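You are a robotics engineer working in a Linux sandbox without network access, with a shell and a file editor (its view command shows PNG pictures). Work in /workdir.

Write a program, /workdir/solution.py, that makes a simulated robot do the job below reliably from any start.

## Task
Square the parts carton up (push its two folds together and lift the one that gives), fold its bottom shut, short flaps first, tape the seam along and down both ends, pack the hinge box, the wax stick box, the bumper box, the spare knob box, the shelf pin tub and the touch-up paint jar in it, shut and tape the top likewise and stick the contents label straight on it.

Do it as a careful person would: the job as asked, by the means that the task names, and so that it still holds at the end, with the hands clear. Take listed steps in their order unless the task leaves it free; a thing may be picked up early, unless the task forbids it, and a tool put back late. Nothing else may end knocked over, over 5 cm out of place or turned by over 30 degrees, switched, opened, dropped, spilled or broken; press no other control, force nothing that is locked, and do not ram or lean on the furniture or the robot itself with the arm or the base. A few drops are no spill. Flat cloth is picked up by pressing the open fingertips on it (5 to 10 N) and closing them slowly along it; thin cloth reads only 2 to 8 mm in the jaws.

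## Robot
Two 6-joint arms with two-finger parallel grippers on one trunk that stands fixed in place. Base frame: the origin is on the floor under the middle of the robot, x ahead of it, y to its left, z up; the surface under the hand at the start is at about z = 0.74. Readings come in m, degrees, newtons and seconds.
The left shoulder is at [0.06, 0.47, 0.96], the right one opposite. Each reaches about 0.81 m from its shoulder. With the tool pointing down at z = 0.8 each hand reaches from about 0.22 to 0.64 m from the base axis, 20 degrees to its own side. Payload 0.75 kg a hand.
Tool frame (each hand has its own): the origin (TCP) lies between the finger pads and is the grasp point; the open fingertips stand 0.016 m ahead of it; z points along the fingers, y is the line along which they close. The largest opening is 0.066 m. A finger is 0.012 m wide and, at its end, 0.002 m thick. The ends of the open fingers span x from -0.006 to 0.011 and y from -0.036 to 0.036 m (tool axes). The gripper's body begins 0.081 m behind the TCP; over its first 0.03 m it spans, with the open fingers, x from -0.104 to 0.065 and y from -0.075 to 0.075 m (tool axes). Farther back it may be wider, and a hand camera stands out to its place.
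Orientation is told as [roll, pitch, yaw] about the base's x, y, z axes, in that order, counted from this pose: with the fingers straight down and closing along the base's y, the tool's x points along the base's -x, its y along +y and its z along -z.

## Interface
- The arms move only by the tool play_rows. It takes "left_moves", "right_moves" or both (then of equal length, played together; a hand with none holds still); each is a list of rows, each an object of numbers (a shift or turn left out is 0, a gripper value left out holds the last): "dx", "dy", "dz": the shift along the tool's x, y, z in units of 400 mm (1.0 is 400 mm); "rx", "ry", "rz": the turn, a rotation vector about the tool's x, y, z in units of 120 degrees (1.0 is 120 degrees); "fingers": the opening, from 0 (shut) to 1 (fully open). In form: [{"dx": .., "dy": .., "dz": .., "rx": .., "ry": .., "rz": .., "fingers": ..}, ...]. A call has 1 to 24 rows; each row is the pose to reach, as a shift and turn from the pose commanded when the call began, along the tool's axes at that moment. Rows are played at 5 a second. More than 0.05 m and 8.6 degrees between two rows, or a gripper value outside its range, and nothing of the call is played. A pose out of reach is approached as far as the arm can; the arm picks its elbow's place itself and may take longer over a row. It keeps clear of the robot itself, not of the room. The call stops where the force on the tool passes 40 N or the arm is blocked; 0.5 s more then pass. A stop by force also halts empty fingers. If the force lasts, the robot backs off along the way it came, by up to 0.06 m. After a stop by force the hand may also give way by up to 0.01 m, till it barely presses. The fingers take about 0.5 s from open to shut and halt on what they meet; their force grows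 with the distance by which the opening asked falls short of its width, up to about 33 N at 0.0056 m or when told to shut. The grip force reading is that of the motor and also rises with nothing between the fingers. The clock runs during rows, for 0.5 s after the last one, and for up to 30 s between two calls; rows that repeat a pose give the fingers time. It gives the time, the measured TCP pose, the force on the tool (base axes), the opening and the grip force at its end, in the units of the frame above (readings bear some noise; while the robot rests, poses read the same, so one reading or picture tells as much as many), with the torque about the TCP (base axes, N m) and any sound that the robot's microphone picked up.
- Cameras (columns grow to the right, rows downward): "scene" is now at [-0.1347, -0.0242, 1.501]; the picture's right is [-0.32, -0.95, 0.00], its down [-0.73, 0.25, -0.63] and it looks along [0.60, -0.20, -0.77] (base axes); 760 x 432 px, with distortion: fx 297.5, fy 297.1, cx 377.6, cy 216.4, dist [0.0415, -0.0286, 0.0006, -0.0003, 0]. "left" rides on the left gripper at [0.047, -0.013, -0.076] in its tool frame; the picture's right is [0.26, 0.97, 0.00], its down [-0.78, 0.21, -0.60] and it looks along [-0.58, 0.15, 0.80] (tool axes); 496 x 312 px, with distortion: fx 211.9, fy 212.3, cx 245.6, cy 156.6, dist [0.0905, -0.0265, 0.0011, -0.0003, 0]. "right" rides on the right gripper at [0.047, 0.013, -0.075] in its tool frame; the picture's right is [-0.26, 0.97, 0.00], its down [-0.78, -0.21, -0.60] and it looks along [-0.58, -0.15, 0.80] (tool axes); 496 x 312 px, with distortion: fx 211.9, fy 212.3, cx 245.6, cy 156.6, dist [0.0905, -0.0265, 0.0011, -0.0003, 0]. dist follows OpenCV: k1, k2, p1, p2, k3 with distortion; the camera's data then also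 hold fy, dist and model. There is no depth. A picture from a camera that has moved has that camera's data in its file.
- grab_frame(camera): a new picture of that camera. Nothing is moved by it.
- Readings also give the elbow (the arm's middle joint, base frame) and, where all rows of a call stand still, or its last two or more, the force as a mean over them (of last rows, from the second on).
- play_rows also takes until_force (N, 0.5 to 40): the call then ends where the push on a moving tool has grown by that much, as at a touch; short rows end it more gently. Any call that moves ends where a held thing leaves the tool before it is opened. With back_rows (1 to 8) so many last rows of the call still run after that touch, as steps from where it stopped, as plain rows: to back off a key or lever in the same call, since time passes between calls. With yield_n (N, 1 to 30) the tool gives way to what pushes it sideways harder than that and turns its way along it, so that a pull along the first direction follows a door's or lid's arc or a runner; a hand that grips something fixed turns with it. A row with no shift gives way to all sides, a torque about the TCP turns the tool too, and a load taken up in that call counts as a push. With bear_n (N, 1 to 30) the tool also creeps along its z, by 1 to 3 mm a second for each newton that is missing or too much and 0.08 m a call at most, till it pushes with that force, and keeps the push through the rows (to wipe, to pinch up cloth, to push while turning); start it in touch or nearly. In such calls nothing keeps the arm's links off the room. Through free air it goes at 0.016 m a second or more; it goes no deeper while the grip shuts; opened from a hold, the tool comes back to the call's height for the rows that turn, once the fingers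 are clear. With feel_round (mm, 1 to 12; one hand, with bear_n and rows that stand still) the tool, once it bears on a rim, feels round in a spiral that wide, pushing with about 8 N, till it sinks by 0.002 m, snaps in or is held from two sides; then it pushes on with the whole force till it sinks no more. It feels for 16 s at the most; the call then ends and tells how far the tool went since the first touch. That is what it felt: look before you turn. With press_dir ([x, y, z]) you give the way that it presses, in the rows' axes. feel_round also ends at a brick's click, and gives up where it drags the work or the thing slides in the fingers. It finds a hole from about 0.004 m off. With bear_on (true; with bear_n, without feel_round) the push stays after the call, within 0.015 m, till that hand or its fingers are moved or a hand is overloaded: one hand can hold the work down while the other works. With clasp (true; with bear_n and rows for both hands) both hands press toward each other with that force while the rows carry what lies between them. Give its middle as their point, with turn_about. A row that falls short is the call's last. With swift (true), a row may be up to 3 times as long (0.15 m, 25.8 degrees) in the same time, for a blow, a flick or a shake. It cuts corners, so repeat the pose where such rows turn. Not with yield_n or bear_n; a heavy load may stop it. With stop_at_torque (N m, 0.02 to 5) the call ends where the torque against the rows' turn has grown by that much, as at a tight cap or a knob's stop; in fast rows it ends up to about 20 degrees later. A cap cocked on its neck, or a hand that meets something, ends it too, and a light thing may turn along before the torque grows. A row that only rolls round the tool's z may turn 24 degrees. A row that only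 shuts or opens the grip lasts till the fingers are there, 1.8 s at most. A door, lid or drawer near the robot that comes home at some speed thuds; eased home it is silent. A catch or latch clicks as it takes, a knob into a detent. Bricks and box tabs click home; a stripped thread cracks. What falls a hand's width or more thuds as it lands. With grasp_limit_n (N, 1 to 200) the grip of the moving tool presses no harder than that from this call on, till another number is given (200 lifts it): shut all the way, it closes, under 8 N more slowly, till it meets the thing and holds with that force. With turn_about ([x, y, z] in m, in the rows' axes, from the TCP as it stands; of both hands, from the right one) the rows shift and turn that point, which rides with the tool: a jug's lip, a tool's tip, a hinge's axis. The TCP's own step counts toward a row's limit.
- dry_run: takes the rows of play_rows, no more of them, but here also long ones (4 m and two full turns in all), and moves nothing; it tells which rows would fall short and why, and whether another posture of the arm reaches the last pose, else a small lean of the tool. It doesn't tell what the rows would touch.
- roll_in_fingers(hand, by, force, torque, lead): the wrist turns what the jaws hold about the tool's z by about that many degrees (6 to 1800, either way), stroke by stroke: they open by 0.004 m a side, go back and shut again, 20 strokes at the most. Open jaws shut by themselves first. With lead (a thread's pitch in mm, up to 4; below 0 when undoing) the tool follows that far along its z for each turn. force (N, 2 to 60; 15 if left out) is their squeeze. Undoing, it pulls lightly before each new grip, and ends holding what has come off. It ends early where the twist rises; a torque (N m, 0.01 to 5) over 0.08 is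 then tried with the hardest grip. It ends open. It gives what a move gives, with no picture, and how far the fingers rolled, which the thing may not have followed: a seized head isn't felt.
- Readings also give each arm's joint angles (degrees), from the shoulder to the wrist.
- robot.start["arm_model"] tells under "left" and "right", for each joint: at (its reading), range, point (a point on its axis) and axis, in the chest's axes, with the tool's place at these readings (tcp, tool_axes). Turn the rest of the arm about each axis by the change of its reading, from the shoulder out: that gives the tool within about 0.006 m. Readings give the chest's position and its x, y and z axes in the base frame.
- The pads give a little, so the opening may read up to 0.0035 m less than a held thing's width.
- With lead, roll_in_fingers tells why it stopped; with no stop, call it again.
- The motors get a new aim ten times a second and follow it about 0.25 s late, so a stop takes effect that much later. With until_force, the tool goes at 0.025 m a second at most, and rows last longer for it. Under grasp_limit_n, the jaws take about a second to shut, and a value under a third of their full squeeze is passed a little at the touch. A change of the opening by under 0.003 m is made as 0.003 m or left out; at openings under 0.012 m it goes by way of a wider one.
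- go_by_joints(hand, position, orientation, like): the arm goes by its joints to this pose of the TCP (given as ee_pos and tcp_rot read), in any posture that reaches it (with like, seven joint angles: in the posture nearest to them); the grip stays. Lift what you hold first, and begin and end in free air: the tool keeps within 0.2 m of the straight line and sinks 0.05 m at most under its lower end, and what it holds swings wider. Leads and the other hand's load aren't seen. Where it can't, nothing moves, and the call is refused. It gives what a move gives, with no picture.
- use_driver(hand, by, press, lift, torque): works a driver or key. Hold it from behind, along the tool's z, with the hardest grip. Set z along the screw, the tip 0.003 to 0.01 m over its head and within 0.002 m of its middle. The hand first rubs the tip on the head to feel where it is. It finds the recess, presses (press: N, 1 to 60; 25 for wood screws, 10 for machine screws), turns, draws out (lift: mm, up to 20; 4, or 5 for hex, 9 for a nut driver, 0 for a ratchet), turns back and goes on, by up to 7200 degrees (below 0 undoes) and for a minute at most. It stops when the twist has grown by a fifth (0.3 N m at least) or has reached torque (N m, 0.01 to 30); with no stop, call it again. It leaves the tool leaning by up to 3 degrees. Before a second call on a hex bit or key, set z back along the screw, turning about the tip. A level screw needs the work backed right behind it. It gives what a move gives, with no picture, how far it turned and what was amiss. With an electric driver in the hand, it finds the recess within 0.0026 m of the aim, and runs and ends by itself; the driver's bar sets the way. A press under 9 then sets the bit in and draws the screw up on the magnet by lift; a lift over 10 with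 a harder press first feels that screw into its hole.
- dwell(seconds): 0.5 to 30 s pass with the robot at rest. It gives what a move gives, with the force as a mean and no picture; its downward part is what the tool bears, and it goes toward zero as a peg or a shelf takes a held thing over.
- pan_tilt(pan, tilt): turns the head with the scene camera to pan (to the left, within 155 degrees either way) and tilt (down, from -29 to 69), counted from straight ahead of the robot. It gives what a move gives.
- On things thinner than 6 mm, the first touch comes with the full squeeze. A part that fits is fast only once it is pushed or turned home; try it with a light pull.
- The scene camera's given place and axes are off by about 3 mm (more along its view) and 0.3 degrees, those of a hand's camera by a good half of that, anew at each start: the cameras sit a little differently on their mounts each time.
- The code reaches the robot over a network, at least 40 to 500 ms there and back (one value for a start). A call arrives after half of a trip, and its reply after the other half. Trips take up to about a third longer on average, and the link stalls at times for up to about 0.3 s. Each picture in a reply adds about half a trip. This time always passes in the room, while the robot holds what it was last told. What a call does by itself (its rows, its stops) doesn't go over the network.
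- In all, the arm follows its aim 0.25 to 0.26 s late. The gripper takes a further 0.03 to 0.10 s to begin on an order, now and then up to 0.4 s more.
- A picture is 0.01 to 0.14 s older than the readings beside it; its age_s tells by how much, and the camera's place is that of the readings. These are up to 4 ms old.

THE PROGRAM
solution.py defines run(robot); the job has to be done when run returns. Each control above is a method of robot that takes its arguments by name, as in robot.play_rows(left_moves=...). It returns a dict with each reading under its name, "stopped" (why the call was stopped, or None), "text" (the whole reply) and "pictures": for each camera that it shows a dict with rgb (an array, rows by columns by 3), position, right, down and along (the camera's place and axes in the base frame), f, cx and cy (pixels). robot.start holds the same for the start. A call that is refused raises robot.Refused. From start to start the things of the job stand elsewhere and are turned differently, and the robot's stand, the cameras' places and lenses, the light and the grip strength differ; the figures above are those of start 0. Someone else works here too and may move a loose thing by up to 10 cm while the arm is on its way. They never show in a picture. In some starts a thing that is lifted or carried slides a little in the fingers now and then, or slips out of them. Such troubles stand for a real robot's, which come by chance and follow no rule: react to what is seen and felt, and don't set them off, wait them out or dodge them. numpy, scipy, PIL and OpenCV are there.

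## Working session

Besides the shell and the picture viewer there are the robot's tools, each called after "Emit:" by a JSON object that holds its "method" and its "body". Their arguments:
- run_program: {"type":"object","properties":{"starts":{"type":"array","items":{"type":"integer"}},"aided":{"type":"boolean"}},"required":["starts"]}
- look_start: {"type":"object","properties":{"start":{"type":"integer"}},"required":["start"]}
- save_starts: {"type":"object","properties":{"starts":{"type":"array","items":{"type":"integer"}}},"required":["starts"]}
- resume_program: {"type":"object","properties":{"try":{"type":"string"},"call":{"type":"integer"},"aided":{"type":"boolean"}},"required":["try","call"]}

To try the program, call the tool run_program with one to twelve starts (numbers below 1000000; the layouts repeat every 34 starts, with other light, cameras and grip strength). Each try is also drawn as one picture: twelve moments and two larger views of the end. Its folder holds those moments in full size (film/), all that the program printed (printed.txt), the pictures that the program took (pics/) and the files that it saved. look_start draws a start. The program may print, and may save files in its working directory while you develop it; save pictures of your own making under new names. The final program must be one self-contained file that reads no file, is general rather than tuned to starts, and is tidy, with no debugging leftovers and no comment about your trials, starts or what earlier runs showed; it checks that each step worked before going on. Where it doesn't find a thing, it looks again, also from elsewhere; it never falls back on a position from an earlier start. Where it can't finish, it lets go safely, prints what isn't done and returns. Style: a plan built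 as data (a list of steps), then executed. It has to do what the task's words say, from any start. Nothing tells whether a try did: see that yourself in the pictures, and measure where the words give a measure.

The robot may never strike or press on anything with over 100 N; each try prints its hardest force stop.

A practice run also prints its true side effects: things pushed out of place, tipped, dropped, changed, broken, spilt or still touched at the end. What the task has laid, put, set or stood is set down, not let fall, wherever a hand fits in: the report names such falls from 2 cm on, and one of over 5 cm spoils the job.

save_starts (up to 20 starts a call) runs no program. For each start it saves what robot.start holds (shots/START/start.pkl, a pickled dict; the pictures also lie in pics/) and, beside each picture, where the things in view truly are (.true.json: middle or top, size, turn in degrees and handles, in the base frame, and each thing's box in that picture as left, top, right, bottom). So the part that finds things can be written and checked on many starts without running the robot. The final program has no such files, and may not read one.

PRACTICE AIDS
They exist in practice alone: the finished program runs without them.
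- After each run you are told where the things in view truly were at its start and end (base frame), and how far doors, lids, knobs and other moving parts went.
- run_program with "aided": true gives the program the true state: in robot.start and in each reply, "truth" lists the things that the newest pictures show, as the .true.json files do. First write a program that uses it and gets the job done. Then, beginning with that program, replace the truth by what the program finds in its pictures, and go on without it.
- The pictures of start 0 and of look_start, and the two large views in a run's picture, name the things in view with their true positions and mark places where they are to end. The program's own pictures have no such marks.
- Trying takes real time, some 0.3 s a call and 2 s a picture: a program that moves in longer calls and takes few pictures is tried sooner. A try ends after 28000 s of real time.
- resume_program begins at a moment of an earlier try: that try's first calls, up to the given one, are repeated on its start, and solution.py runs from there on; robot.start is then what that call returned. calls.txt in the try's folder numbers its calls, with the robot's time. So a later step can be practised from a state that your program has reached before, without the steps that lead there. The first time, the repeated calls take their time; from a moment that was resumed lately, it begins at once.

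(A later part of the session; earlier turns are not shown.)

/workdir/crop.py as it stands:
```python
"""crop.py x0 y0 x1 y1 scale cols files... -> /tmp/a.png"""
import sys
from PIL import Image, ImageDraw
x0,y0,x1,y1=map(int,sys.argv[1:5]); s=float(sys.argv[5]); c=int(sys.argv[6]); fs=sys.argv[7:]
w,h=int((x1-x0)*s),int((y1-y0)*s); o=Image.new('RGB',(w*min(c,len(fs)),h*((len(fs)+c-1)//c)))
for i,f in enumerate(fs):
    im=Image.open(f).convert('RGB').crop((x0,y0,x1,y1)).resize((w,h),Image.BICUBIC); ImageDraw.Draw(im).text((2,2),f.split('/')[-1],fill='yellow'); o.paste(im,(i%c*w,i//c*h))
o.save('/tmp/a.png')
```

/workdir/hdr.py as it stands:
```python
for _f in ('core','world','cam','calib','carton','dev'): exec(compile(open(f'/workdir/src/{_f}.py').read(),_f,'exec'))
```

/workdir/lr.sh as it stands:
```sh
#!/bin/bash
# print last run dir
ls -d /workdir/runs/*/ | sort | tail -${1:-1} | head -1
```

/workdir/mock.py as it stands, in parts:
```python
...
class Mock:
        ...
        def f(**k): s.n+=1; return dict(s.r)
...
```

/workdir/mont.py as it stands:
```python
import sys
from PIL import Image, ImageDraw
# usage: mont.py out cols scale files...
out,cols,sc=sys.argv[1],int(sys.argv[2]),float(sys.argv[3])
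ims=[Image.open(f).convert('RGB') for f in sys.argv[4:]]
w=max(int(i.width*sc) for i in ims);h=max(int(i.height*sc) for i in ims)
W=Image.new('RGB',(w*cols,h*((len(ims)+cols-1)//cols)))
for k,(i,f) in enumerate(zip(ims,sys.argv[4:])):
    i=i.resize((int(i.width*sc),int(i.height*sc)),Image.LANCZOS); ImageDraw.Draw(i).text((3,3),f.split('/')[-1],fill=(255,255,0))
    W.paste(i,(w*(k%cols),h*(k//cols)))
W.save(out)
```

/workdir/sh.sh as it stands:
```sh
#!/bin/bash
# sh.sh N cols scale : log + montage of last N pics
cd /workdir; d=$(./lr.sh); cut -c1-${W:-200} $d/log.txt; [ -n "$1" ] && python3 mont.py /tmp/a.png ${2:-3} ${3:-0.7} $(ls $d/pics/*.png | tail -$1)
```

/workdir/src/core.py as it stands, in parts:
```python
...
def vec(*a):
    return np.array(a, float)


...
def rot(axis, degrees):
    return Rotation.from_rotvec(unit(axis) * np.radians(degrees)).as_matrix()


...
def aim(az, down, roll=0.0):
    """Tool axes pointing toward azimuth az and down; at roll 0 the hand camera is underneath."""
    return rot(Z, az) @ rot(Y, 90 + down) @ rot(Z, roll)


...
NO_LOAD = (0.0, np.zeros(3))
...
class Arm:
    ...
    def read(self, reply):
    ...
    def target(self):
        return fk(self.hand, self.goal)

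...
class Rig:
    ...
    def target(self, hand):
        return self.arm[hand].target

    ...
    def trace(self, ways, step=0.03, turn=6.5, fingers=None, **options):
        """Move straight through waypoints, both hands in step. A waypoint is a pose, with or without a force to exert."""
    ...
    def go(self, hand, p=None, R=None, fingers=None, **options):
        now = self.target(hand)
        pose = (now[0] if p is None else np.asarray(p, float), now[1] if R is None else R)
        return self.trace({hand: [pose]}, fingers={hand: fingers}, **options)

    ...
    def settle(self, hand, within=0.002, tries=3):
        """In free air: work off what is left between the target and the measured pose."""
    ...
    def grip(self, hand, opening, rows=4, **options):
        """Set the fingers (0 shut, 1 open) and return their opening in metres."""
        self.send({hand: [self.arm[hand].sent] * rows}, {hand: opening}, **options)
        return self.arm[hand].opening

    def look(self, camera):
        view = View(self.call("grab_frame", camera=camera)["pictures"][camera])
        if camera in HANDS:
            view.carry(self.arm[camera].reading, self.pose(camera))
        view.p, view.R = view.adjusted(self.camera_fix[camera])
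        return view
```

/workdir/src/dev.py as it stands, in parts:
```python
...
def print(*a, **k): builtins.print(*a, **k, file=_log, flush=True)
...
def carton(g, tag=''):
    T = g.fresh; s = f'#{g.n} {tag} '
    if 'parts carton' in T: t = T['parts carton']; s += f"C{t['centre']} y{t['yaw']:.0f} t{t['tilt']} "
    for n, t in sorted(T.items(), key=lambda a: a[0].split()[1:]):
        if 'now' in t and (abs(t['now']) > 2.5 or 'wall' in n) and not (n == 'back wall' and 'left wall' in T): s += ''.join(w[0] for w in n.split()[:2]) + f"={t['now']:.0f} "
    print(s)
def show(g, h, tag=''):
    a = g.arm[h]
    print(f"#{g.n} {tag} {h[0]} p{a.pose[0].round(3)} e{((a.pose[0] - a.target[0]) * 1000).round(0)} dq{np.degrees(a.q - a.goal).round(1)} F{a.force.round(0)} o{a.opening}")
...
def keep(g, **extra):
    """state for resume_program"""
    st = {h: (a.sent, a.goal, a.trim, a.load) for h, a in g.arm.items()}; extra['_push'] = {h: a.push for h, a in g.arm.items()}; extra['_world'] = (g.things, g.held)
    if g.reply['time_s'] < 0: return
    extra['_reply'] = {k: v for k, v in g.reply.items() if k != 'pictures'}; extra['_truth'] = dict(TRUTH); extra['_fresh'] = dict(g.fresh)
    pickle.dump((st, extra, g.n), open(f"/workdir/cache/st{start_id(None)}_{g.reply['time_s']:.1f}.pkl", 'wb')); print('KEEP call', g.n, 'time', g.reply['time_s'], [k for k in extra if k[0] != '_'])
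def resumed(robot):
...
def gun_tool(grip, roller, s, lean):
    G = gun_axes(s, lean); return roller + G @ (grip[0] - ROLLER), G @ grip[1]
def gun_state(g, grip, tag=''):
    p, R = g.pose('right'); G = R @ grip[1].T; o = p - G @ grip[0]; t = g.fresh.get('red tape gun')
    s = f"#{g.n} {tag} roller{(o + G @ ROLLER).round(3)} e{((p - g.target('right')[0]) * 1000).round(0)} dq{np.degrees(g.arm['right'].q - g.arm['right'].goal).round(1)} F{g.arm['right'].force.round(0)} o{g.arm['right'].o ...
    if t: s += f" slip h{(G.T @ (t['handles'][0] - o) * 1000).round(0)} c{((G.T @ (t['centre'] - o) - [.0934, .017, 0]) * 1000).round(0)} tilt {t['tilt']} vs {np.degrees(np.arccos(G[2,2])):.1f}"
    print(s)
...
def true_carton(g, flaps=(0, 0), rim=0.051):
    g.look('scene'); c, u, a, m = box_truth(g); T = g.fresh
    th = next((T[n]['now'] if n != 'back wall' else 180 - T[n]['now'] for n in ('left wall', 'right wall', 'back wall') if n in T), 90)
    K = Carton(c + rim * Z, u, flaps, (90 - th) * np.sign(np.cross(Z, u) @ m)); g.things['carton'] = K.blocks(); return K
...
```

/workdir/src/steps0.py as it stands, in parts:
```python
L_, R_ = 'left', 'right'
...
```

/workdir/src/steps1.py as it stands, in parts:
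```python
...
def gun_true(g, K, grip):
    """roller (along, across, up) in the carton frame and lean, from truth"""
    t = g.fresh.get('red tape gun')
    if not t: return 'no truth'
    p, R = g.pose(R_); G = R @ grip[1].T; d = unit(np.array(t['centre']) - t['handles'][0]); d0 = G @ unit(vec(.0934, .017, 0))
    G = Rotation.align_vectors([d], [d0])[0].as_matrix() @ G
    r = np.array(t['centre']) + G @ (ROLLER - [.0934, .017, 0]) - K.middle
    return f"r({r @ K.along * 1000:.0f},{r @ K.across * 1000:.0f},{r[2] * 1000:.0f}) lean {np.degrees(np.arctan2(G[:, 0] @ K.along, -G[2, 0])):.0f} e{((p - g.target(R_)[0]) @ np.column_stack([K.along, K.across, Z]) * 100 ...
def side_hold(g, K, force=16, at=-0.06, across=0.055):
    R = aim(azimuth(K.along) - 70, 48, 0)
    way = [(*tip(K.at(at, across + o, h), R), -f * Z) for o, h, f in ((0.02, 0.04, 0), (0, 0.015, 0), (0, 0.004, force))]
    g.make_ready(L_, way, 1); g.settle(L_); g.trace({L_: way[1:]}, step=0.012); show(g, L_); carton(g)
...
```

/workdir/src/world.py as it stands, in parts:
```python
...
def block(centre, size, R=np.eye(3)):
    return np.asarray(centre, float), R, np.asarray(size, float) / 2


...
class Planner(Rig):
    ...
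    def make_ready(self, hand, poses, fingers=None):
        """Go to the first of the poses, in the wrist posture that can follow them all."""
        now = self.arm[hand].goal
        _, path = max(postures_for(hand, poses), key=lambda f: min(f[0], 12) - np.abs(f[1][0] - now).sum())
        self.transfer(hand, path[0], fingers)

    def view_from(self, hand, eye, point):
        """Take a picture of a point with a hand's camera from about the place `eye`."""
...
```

View /tmp/a.png

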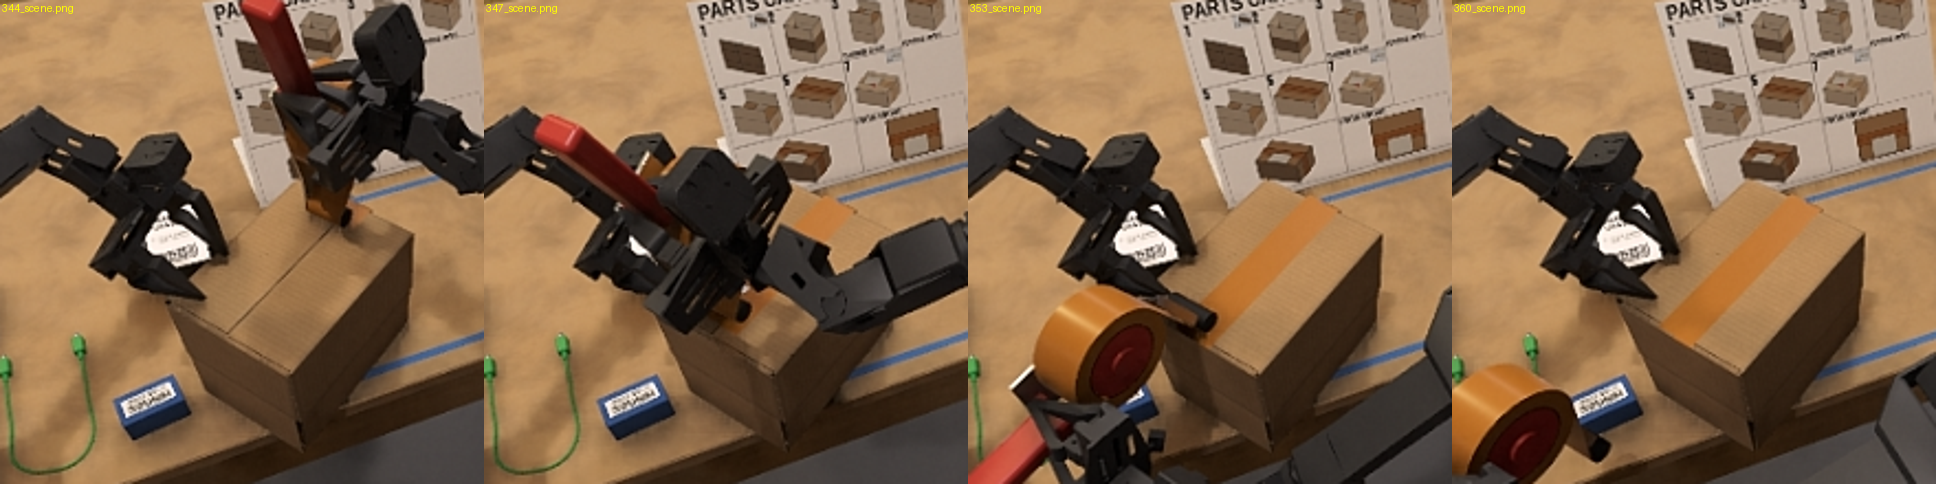

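```bash
cd /workdir && cat hdr.py - > solution.py <<'E'
exec(open('/workdir/src/steps0.py').read()); exec(open('/workdir/src/steps1.py').read())
def run(robot):
    g,ex=resumed(robot); grip=ex['grip']; a=g.arm[R_]; a.point=grip[1].T@(ROLLER-grip[0]); a.load=(4.3,a.load[1])
    K=true_carton(g,(90,90)); s=-K.along
    def to(a,h,l,f=(0,0),say=True,step=.01,settle=False):
        g.trace({R_:[(*gun_tool(grip,K.at(a,0,h),s,l),f[0]*s-f[1]*Z)]},step=step)
        if settle: g.settle(R_)
        if say: print(g.n,(a,h,l,f),gun_true(g,K,grip))
    to(.16,-.055,-66,step=.03,say=False); to(.14,-.055,-66,settle=True); to(.134,-.055,-66,(5,0)); to(.134,-.008,-66,(5,0))
    to(.145,.02,-40,say=False); to(.108,.025,0,settle=True); to(.108,.012,0,(0,6)); to(.03,.012,5,(0,6))
    p,R=g.target(L_); g.trace({L_:[(p+.01*Z,R)]},step=.005); g.go(L_,p+.03*Z+.02*s); carton(g)
    side_hold(g,K,12,-.05,.05); g.look('scene'); K=true_carton(g,(90,90))
    to(-.108,.012,10,(0,6)); g.look('scene')
    to(-.115,.025,25,say=False); to(-.15,.015,60,say=False); to(-.148,-.014,75,settle=True); to(-.134,-.014,75,(-5,0)); carton(g)
    to(-.134,-.03,75,(-5,0)); to(-.134,-.06,75,(-5,0)); carton(g); g.look('scene'); keep(g,grip=grip)
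    for l in (60,50,42,34,26): to(-.135-max(0,46-l)*.0004,-.06,l,(-3,0))
    to(-.17,-.06,40); to(-.21,-.05,60); to(-.25,-.04,60); carton(g); g.look('scene')
    keep(g,grip=grip)
    p,R=g.target(L_); g.go(L_,p+.03*Z-.03*R[:,2]); g.make_ready(R_,[gun_tool(grip,vec(.45,-.5,1.0),s,0)]); g.view_from(L_,K.at(-.24,.03,.08),K.at(-.12,0,-.02)); g.look('scene')
E
python3 mock.py 0 607.7
```

```text
Traceback (most recent call last):
  File "/workdir/mock.py", line 37, in <module>
    runpy.run_path('/workdir/solution.py')['run'](Mock(n,sys.argv[2] if len(sys.argv)>2 else None));print('mock ok')
    ~~~~~~~~~~~~~~~~~~~~~~~~~~~~~~~~~~~~~~~~~~~~~^^^^^^^^^^^^^^^^^^^^^^^^^^^^^^^^^^^^^^^^^^^^^^^^^^
  File "/workdir/solution.py", line 13, in run
    side_hold(g,K,12,-.05,.05); g.look('scene'); K=true_carton(g,(90,90))
    ~~~~~~~~~^^^^^^^^^^^^^^^^^
  File "<string>", line 47, in side_hold
  File "world", line 154, in make_ready
  File "core", line 166, in postures_for
  File "core", line 126, in ik
<run_path>.OutOfReach: the left arm does not reach [ 0.416 -0.031  0.98 ]
```

```bash
cd /workdir && sed -i 's/azimuth(K.along) - 70, 48, 0/azimuth(K.along) - 62, 45, 0/' src/steps1.py && sed -i 's/side_hold(g,K,12,-.05,.05)/side_hold(g,K,12,-.068,.055)/' solution.py && python3 mock.py 0 607.7
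```

```text
   !! call 35 gap 6 margin 27
   !! call 37 gap 9 margin 40
mock ok
```

Emit:
{"method": "resume_program", "body": {"try": "048_start0", "call": 265, "aided": true}}

```text
start 0: the program crashed; ended at 690 s after 47 calls; force stops 3, the hardest at 40 N; side effects: spares tape gun is still touched; spares tape gun does not stay where it was left; picture: runs/053_start0/film.png
truly, at the start (base frame, m): hinge box middle [0.308, 0.049, 0.76], turned 97.0 degrees; parts carton inside top [0.425, -0.26, 0.828], turned -90.0 degrees; wax stick box middle [0.345, -0.045, 0.751], turned -89.0 degrees; bumper box middle [0.424, 0.112, 0.75], turned 159.0 degrees; spare knob box middle [0.42, -0.045, 0.76], turned -89.0 degrees; shelf pin tub middle [0.502, 0.003, 0.757], turned 146.0 degrees; touch-up paint jar middle [0.414, 0.019, 0.761], turned -159.0 degrees; contents label middle [0.59, 0.005, 0.815], turned -90.0 degrees; parts carton front bottom flap middle [0.376, -0.26, 0.742], turned to 0.0 degrees (shut 90.0, open 0.0); parts carton left bottom flap middle [0.38, -0.225, 0.749], turned to 0.0 degrees (shut 90.0, open 0.0); parts carton back bottom flap middle [0.376, -0.43, 0.752], turned to 0.0 degrees (shut 90.0, open 0.0); parts carton left wall middle [0.47, -0.225, 0.749], turned to 2.0 degrees (shut 90.0, open 0.0); parts carton back wall middle [0.47, -0.43, 0.752], turned to 178.0 degrees (shut 90.0, open 0.0); parts carton left top flap middle [0.56, -0.225, 0.749], turned to 0.0 degrees (shut 90.0, open 0.0); parts carton front top flap middle [0.564, -0.26, 0.742], turned to 0.0 degrees (shut 90.0, open 0.0); parts carton back top flap middle [0.564, -0.43, 0.752], turned to 0.0 degrees (shut 90.0, open 0.0)
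truly, at the end (base frame, m): parts carton middle [0.309, -0.164, 0.876], turned -55.0 degrees; hinge box middle [0.361, 0.094, 0.76], turned 98.0 degrees; parts carton inside top [0.381, -0.114, 0.921], turned -55.0 degrees; wax stick box middle [0.393, 0.407, 0.751], turned 1.0 degrees; bumper box middle [0.358, 0.311, 0.75], turned -179.0 degrees; spare knob box middle [0.355, 0.499, 0.76], turned 0.0 degrees; shelf pin tub middle [0.456, 0.499, 0.757], turned -165.0 degrees; touch-up paint jar middle [0.446, 0.31, 0.761], turned -106.0 degrees; contents label middle [0.59, 0.005, 0.815], turned -90.0 degrees; red tape gun middle [0.173, 0.166, 0.984], turned -62.0 degrees; parts carton left bottom flap middle [0.336, -0.051, 0.923], turned to 90.0 degrees (shut 90.0, open 0.0); parts carton back bottom flap middle [0.418, -0.091, 0.927], turned to 90.3 degrees (shut 90.0, open 0.0); parts carton left wall middle [0.312, -0.015, 0.876], turned to 89.3 degrees (shut 90.0, open 0.0); parts carton back wall middle [0.453, -0.066, 0.876], turned to 90.7 degrees (shut 90.0, open 0.0); parts carton front bottom flap middle [0.345, -0.139, 0.927], turned to 90.2 degrees (shut 90.0, open 0.0); parts carton left top flap middle [0.312, -0.015, 0.787], turned to -0.0 degrees (shut 90.0, open 0.0)
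truly, parts that move: parts carton front bottom flap turns from 90 (shut) to 0 (open) degrees: 0 at the start, 0 to 90.3 on the way, 90.2 at the end; parts carton left bottom flap turns from 90 (shut) to 0 (open) degrees: 0 at the start, 0 to 90.2 on the way, 90 at the end; parts carton back bottom flap turns from 90 (shut) to 0 (open) degrees: 0 at the start, 0 to 90.3 on the way, 90.3 at the end; parts carton left wall turns from 90 (shut) to 0 (open) degrees: 2 at the start, 2 to 89.4 on the way, 89.3 at the end; parts carton back wall turns from 90 (shut) to 0 (open) degrees: 178 at the start, 90.6 to 178 on the way, 90.7 at the end; parts carton left top flap turns from 90 (shut) to 0 (open) degrees: 0 at the start, 0 to 0 on the way, -0 at the end; parts carton front top flap turns from 90 (shut) to 0 (open) degrees: 0 at the start, 0 to 2 on the way, 1.2 at the end; parts carton back top flap turns from 90 (shut) to 0 (open) degrees: 0 at the start, 0 to 0 on the way, 0 at the end
Traceback (most recent call last):
  File "solution.py", line 20, in run
    p,R=g.target(L_); g.go(L_,p+.03*Z-.03*R[:,2]); g.make_ready(R_,[gun_tool(grip,vec(.45,-.5,1.0),s,0)]); g.view_from(L_,K.at(-.24,.03,.08),K.at(-.12,0,-.02)); g.look('scene')
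                                                   ~~~~~~~~~~~~^^^^^^^^^^^^^^^^^^^^^^^^^^^^^^^^^^^^^^^^^^
  File "world", line 155, in make_ready
  File "world", line 127, in transfer
<run_path>.Trouble: the right arm is blocked on its way
```

```bash
cd /workdir && W=150 ./sh.sh; d=$(./lr.sh); python3 crop.py 200 60 420 280 2.0 4 $(ls $d/pics/*scene.png | tail -4); cp /tmp/a.png /tmp/b.png; python3 mont.py /tmp/a.png 1 1.5 $(ls $d/pics/*left.png | tail -1)
```

```text
   box c[ 0.38  -0.12   0.877] u[ 0.56 -0.83  0.01] a[ 0.01 -0.01 -1.  ] th89 n7 res2.0
19 (0.14, -0.055, -66, (0, 0)) r(137,1,-57) lean -65 e[-1.  0.  0.] F[ 1.  3. -6.] o0.0218
20 (0.134, -0.055, -66, (5, 0)) r(134,-0,-57) lean -66 e[ 2. -3. -3.] F[ 5.  0. -4.] o0.0218
   >> 21 ['heard: rip']
21 (0.134, -0.008, -66, (5, 0)) r(133,1,-17) lean -65 e[ 0. -1. -6.] F[ 5.  0. -8.] o0.0218
   >> 22 ['heard: rip']
25 (0.108, 0.025, 0, (0, 0)) r(108,2,27) lean 0 e[ 0. -0.  1.] F[ 2.  5. -2.] o0.0218
   >> 26 ['heard: rip']
26 (0.108, 0.012, 0, (0, 6)) r(108,-2,13) lean 1 e[ 0. -2.  1.] F[3. 4. 2.] o0.0218
   >> 27 ['heard: rip, rip']
27 (0.03, 0.012, 5, (0, 6)) r(32,-1,13) lean 6 e[ 2. -2.  0.] F[ 2. -3.  0.] o0.0218
#29  C[0.308, -0.168, 0.876] y-56 t90 lb=90 fb=90 bb=90 lw=89 
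#34  l p[ 0.391 -0.022  0.945] e[-2.  1.  2.] dq[ 0.1 -0.3  0.5 -0.3  0.3  0.2] F[-5.  4. 12.] o0.0655
#34  C[0.307, -0.169, 0.876] y-56 t90 lb=90 bb=90 fb=90 rb=90 lw=89 
   box c[ 0.38  -0.121  0.876] u[ 0.56 -0.83 -0.  ] a[-0.  0. -1.] th89 n7 res2.5
   !! call 37 gap 7 margin 27
   >> 37 ['heard: rip, rip, rip']
37 (-0.108, 0.012, 10, (0, 6)) r(-109,0,12) lean 10 e[ 1. -0.  0.] F[-5.  3.  0.] o0.0218
   !! call 39 gap 9 margin 41
43 (-0.148, -0.014, 75, (0, 0)) r(-150,1,-13) lean 75 e[-0.  0.  0.] F[ 7. -4. -4.] o0.0218
   >> 44 ['heard: rip']
44 (-0.134, -0.014, 75, (-5, 0)) r(-135,1,-19) lean 75 e[ 2.  3. -6.] F[-14.   6.  -7.] o0.0218
#44  C[0.307, -0.169, 0.876] y-56 t90 lb=90 bb=90 fb=90 lw=89 
45 (-0.134, -0.03, 75, (-5, 0)) r(-135,1,-31) lean 75 e[ 2.  2. -1.] F[-11.   4.  -6.] o0.0218
   >> 46 ['heard: rip']
46 (-0.134, -0.06, 75, (-5, 0)) r(-136,2,-62) lean 74 e[2. 2. 1.] F[-6. -1. -5.] o0.0218
#46  C[0.307, -0.169, 0.876] y-56 t90 lb=90 bb=90 fb=90 lw=89 
KEEP call 47 time 664.9 ['grip']
48 (-0.135, -0.06, 60, (-3, 0)) r(-135,-0,-66) lean 61 e[ 0.  3. -9.] F[-12.   6.  -8.] o0.0218
49 (-0.135, -0.06, 50, (-3, 0)) r(-137,1,-66) lean 51 e[-0.  3. -8.] F[-2. -2. -6.] o0.0218
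50 (-0.1366, -0.06, 42, (-3, 0)) r(-138,2,-68) lean 42 e[ 1.  3. -9.] F[-6.  4. -7.] o0.0218
51 (-0.1398, -0.06, 34, (-3, 0)) r(-143,1,-62) lean 35 e[-2.  2. -4.] F[-9.  6. -6.] o0.0218
52 (-0.14300000000000002, -0.06, 26, (-3, 0)) r(-151,2,-59) lean 26 e[-4.  1.  1.] F[-13.   7.  -3.] o0.0218
53 (-0.17, -0.06, 40, (0, 0)) r(-172,-1,-59) lean 40 e[1. 1. 1.] F[ 5. -2. -4.] o0.0218
54 (-0.21, -0.05, 60, (0, 0)) r(-213,-3,-48) lean 60 e[1. 2. 2.] F[ 4. -2. -5.] o0.0218
   >> 55 ['heard: snap']
55 (-0.25, -0.04, 60, (0, 0)) r(-255,-3,-38) lean 59 e[-0.  0.  4.] F[ 1. -0. -2.] o0.0218
#55  C[0.307, -0.169, 0.876] y-56 t90 lb=90 bb=90 fb=90 lw=89 
KEEP call 56 time 681.1 ['grip']
   >> 58 ['stopped in row 3 (right hand): the force on the tool passed its limit at 40 N (the readings are from after the stop); the commanded pose is
   >> 59 ['stopped in row 4 (right hand): the force on the tool passed its limit at 40 N (the readings are from after the stop); the commanded pose is
   >> 60 ['stopped in row 6 (right hand): the force on the tool passed its limit at 40 N (the readings are from after the stop); the commanded pose isls: cannot access '/workdir/runs/053_start0//pics/*left.png': No such file or directory
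Traceback (most recent call last):
  File "/workdir/mont.py", line 6, in <module>
    w=max(int(i.width*sc) for i in ims);h=max(int(i.height*sc) for i in ims)
ValueError: max() iterable argument is empty
```

View /tmp/b.png

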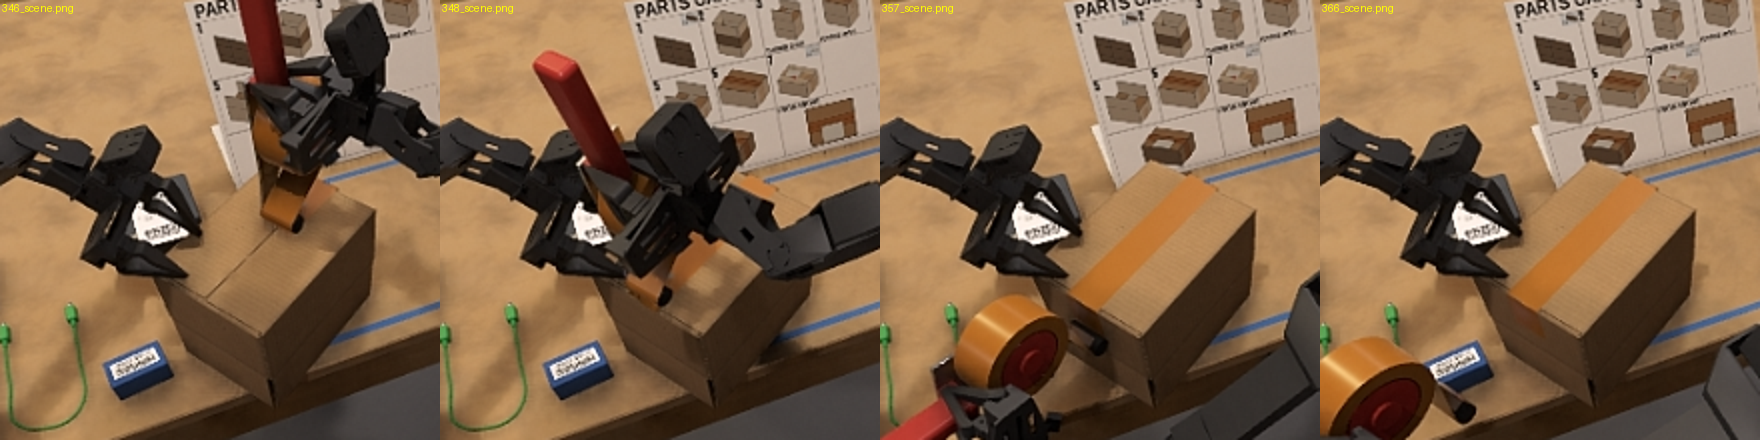

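View /tmp/a.png

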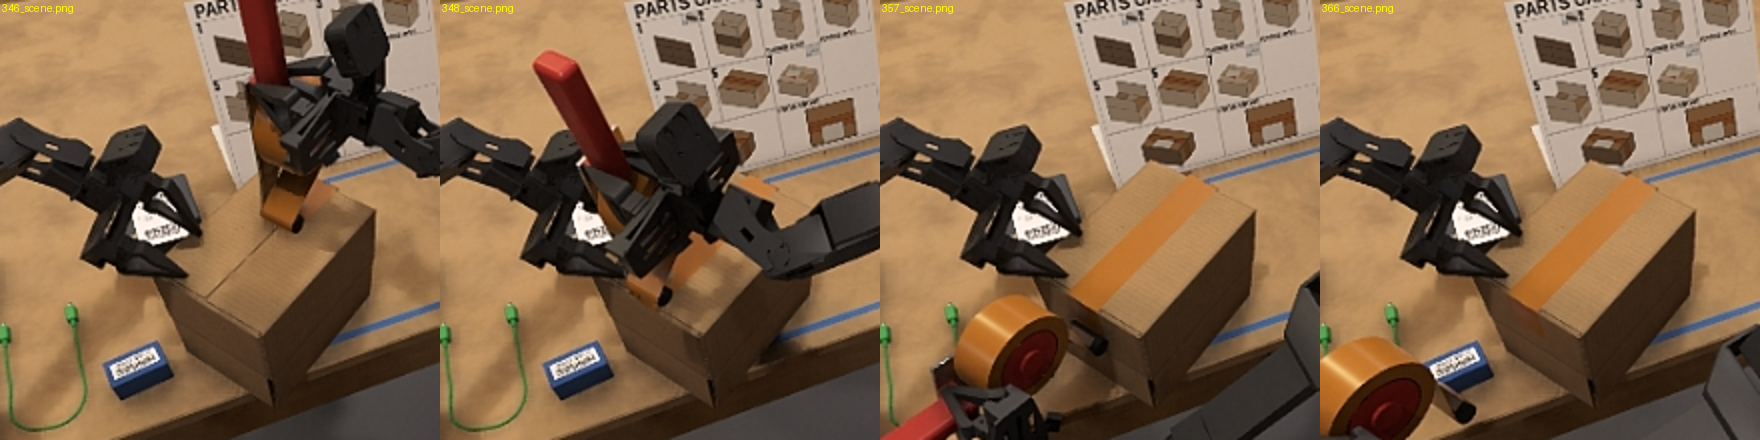

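```bash
cd /workdir
grep -n "664.9\|681.1" runs/053_start0/calls.txt; cat hdr.py - > solution.py <<'E'
exec(open('/workdir/src/steps0.py').read()); exec(open('/workdir/src/steps1.py').read())
def run(robot):
    g,ex=resumed(robot); grip=ex['grip']; a=g.arm[R_]; a.point=grip[1].T@(ROLLER-grip[0])
    K=true_carton(g,(90,90)); s=-K.along
    def to(a,h,l,f=(0,0),c=0,step=.02):
        g.trace({R_:[(*gun_tool(grip,K.at(a,c,h),s,l),f[0]*s-f[1]*Z)]},step=step); print(g.n,(a,h,l,f),gun_true(g,K,grip))
    to(-.155,-.06,70); to(-.16,-.03,50); to(-.16,0,35); to(-.16,.03,20); to(-.16,.06,10)
    p,R=g.target(L_); g.go(L_,p+.03*Z-.03*R[:,2])
    G=rot(Z,10); P=vec(.405,-.714,.769)+G@grip[0]; R=G@grip[1]
    g.things['feeder']=[block((.616,.005,.777),(.14,.12,.076))]
    g.make_ready(R_,[(P+.1*Z,R),(P,R)]); g.look('scene'); gun_state(g,grip); g.settle(R_); g.go(R_,P+.02*Z); g.settle(R_); g.go(R_,P,step=.01); a.load=NO_LOAD; a.point=np.zeros(3); g.go(R_,P); g.grip(R_,.62); g.held[R_]=None; g.go(R_,P+.1*Z); g.look('scene'); print(g.fresh.get('red tape gun'))
    g.view_from(R_,K.at(.26,-.08,.02),K.at(.12,0,-.04))
    g.view_from(L_,K.at(-.26,.03,.05),K.at(-.12,0,-.04))
    g.view_from(L_,vec(.46,.1,.92),vec(.56,0,.81))
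    g.view_from(L_,vec(.54,.17,.85),vec(.55,0,.81))
    keep(g)
E
python3 mock.py 0 664.9
```

```text
298:298 664.9 s play_rows
307:307 681.1 s play_rowsTraceback (most recent call last):
  File "/workdir/mock.py", line 37, in <module>
    runpy.run_path('/workdir/solution.py')['run'](Mock(n,sys.argv[2] if len(sys.argv)>2 else None));print('mock ok')
    ~~~~~~~~~~~~~~~~~~~~~~~~~~~~~~~~~~~~~~~~~~~~~^^^^^^^^^^^^^^^^^^^^^^^^^^^^^^^^^^^^^^^^^^^^^^^^^^
  File "/workdir/solution.py", line 16, in run
    g.view_from(L_,vec(.54,.17,.85),vec(.55,0,.81))
    ~~~~~~~~~~~^^^^^^^^^^^^^^^^^^^^^^^^^^^^^^^^^^^^
  File "world", line 170, in view_from
<run_path>.OutOfReach: the left camera cannot look from [0.54 0.17 0.85]
```

```bash
cd /workdir && sed -i 's/vec(.54,.17,.85)/vec(.52,.14,.88)/' solution.py && python3 mock.py 0 664.9
```

```text
mock ok
```

Emit:
{"method": "resume_program", "body": {"try": "053_start0", "call": 299, "aided": true}}

```text
start 0: the program ran to its end; ended at 733 s after 38 calls; force stops 0; side effects: none; picture: runs/054_start0/film.png
truly, at the start (base frame, m): hinge box middle [0.308, 0.049, 0.76], turned 97.0 degrees; parts carton inside top [0.425, -0.26, 0.828], turned -90.0 degrees; wax stick box middle [0.345, -0.045, 0.751], turned -89.0 degrees; bumper box middle [0.424, 0.112, 0.75], turned 159.0 degrees; spare knob box middle [0.42, -0.045, 0.76], turned -89.0 degrees; shelf pin tub middle [0.502, 0.003, 0.757], turned 146.0 degrees; touch-up paint jar middle [0.414, 0.019, 0.761], turned -159.0 degrees; contents label middle [0.59, 0.005, 0.815], turned -90.0 degrees; parts carton front bottom flap middle [0.376, -0.26, 0.742], turned to 0.0 degrees (shut 90.0, open 0.0); parts carton left bottom flap middle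 [0.38, -0.225, 0.749], turned to 0.0 degrees (shut 90.0, open 0.0); parts carton back bottom flap middle [0.376, -0.43, 0.752], turned to 0.0 degrees (shut 90.0, open 0.0); parts carton left wall middle [0.47, -0.225, 0.749], turned to 2.0 degrees (shut 90.0, open 0.0); parts carton back wall middle [0.47, -0.43, 0.752], turned to 178.0 degrees (shut 90.0, open 0.0); parts carton left top flap middle [0.56, -0.225, 0.749], turned to 0.0 degrees (shut 90.0, open 0.0); parts carton front top flap middle [0.564, -0.26, 0.742], turned to 0.0 degrees (shut 90.0, open 0.0); parts carton back top flap middle [0.564, -0.43, 0.752], turned to 0.0 degrees (shut 90.0, open 0.0)
truly, at the end (base frame, m): parts carton middle [0.309, -0.164, 0.876], turned -56.0 degrees; hinge box middle [0.361, 0.094, 0.76], turned 98.0 degrees; parts carton inside top [0.381, -0.115, 0.921], turned -56.0 degrees; wax stick box middle [0.393, 0.407, 0.751], turned 1.0 degrees; bumper box middle [0.358, 0.311, 0.75], turned -179.0 degrees; spare knob box middle [0.355, 0.499, 0.76], turned 0.0 degrees; shelf pin tub middle [0.456, 0.499, 0.757], turned -165.0 degrees; touch-up paint jar middle [0.446, 0.31, 0.761], turned -106.0 degrees; contents label middle [0.59, 0.005, 0.815], turned -90.0 degrees; parts carton right wall middle [0.45, -0.216, 0.876], turned to 89.3 degrees (shut 90.0, open 0.0); parts carton right bottom flap middle [0.426, -0.18, 0.923], turned to 90.0 degrees (shut 90.0, open 0.0); label feeder middle [0.616, 0.005, 0.777], turned -90.0 degrees; green plug middle [0.506, 0.172, 0.747], turned -90.0 degrees; parts carton right top flap middle [0.45, -0.216, 0.787], turned to -0.0 degrees (shut 90.0, open 0.0); parts carton back wall middle [0.454, -0.068, 0.876], turned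 to 90.7 degrees (shut 90.0, open 0.0); parts carton back top flap middle [0.453, -0.068, 0.783], turned to 1.3 degrees (shut 90.0, open 0.0)
truly, parts that move: parts carton front bottom flap turns from 90 (shut) to 0 (open) degrees: 0 at the start, 0 to 90.3 on the way, 90.2 at the end; parts carton left bottom flap turns from 90 (shut) to 0 (open) degrees: 0 at the start, 0 to 90.2 on the way, 90 at the end; parts carton back bottom flap turns from 90 (shut) to 0 (open) degrees: 0 at the start, 0 to 90.3 on the way, 90.3 at the end; parts carton left wall turns from 90 (shut) to 0 (open) degrees: 2 at the start, 2 to 89.4 on the way, 89.3 at the end; parts carton back wall turns from 90 (shut) to 0 (open) degrees: 178 at the start, 90.6 to 178 on the way, 90.7 at the end; parts carton left top flap turns from 90 (shut) to 0 (open) degrees: 0 at the start, 0 to 0 on the way, -0 at the end; parts carton front top flap turns from 90 (shut) to 0 (open) degrees: 0 at the start, 0 to 2 on the way, 1.2 at the end; parts carton back top flap turns from 90 (shut) to 0 (open) degrees: 0 at the start, 0 to 1.3 on the way, 1.3 at the end
```

```bash
cd /workdir && W=180 ./sh.sh 4 2 1.6
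```

```text
   box c[ 0.38  -0.121  0.876] u[ 0.56 -0.83 -0.  ] a[-0. -0. -1.] th89 n8 res2.7
49 (-0.155, -0.06, 70, (0, 0)) r(-159,-0,-60) lean 70 e[-1.  1. -0.] F[ 3. -2. -3.] o0.0218
50 (-0.16, -0.03, 50, (0, 0)) r(-165,1,-38) lean 50 e[-2.  3. -8.] F[-6.  5. -7.] o0.0218
51 (-0.16, 0, 35, (0, 0)) r(-163,-1,-6) lean 36 e[-1.  3. -7.] F[-8.  5. -6.] o0.0218
52 (-0.16, 0.03, 20, (0, 0)) r(-165,3,26) lean 20 e[-3.  4. -5.] F[-9.  6. -4.] o0.0218
   >> 53 ['heard: snap']
53 (-0.16, 0.06, 10, (0, 0)) r(-163,3,57) lean 10 e[-1.  5. -4.] F[-8. 10. -3.] o0.0218
#62  roller[ 0.644 -0.708  0.868] e[ 1. -2. -1.] dq[-0.   0.1 -0.  -0.2 -0.4 -0.3] F[ 2. -1. -3.] o0.0218 slip h[-5.  1. -5.] c[-4.  0. -5.] tilt 0 vs 0.4
{'name': 'red tape gun', 'centre': [0.492, -0.681, 0.769], 'size': [0.307, 0.125, 0.058], 'yaw': 10.0, 'tilt': 0, 'foot_top_z': [0.74, 0.798], 'handles': [[0.403, -0.714, 0.769]]}
KEEP call 85 time 732.4 []
```

View /tmp/a.png

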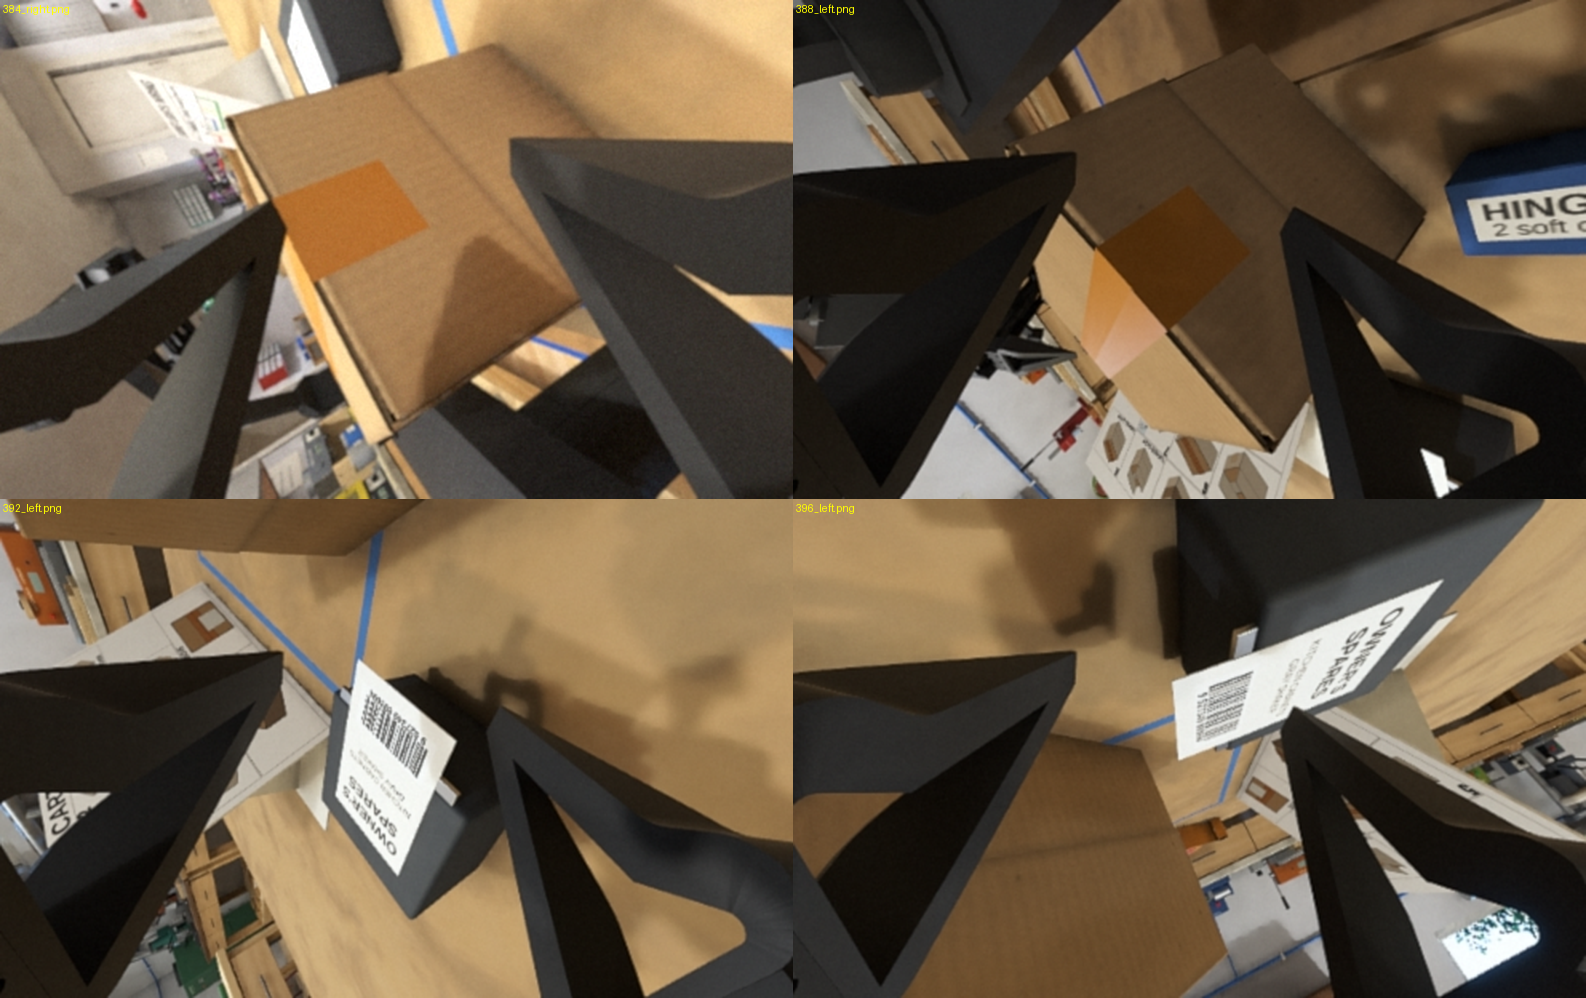

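```bash
cd /workdir && tail -1 runs/054_start0/calls.txt; cat hdr.py - > solution.py <<'E'
exec(open('/workdir/src/steps0.py').read()); exec(open('/workdir/src/steps1.py').read())
def lab(g,tag=''):
    t=g.fresh.get('contents label'); f=g.fresh.get('label feeder'); print(g.n,tag,t and {k:v for k,v in t.items() if k not in('name','box')},f and f['centre'])
def run(robot):
    g,ex=resumed(robot); K=true_carton(g,(90,90)); h=L_
    g.view_from(R_,vec(.56,-.2,.98),vec(.53,0,.83))
    R=aim(-65,14,90)
    if R[:,0]@X>0: R=aim(-65,14,-90)
    P=tip(vec(.543,.018,.814),R)[0]
    g.make_ready(h,[(P-.06*R[:,2],R),(P,R)],.35); g.settle(h); g.look(h); g.go(h,P,step=.01); g.settle(h); show(g,h); lab(g); g.look(h); g.look(R_)
    print(g.grip(h,0)); lab(g,'grip'); g.look(h); g.look(R_); keep(g)
    g.go(h,P+vec(-.01,0,.02),step=.005); lab(g,'up'); show(g,h); g.look(R_)
    g.go(h,P+vec(-.03,0,.06),step=.01); lab(g,'up'); show(g,h); g.look(R_)
    g.go(h,P+vec(-.06,.03,.15),step=.02); lab(g,'up'); show(g,h); g.look(R_); g.look(h); g.look('scene'); keep(g)
E
python3 mock.py 0 732.4
```

```text
337 732.5 s grab_frameTraceback (most recent call last):
  File "/workdir/mock.py", line 37, in <module>
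    runpy.run_path('/workdir/solution.py')['run'](Mock(n,sys.argv[2] if len(sys.argv)>2 else None));print('mock ok')
    ~~~~~~~~~~~~~~~~~~~~~~~~~~~~~~~~~~~~~~~~~~~~~^^^^^^^^^^^^^^^^^^^^^^^^^^^^^^^^^^^^^^^^^^^^^^^^^^
  File "/workdir/solution.py", line 7, in run
    g.view_from(R_,vec(.56,-.2,.98),vec(.53,0,.83))
    ~~~~~~~~~~~^^^^^^^^^^^^^^^^^^^^^^^^^^^^^^^^^^^^
  File "world", line 170, in view_from
<run_path>.OutOfReach: the right camera cannot look from [ 0.56 -0.2   0.98]
```

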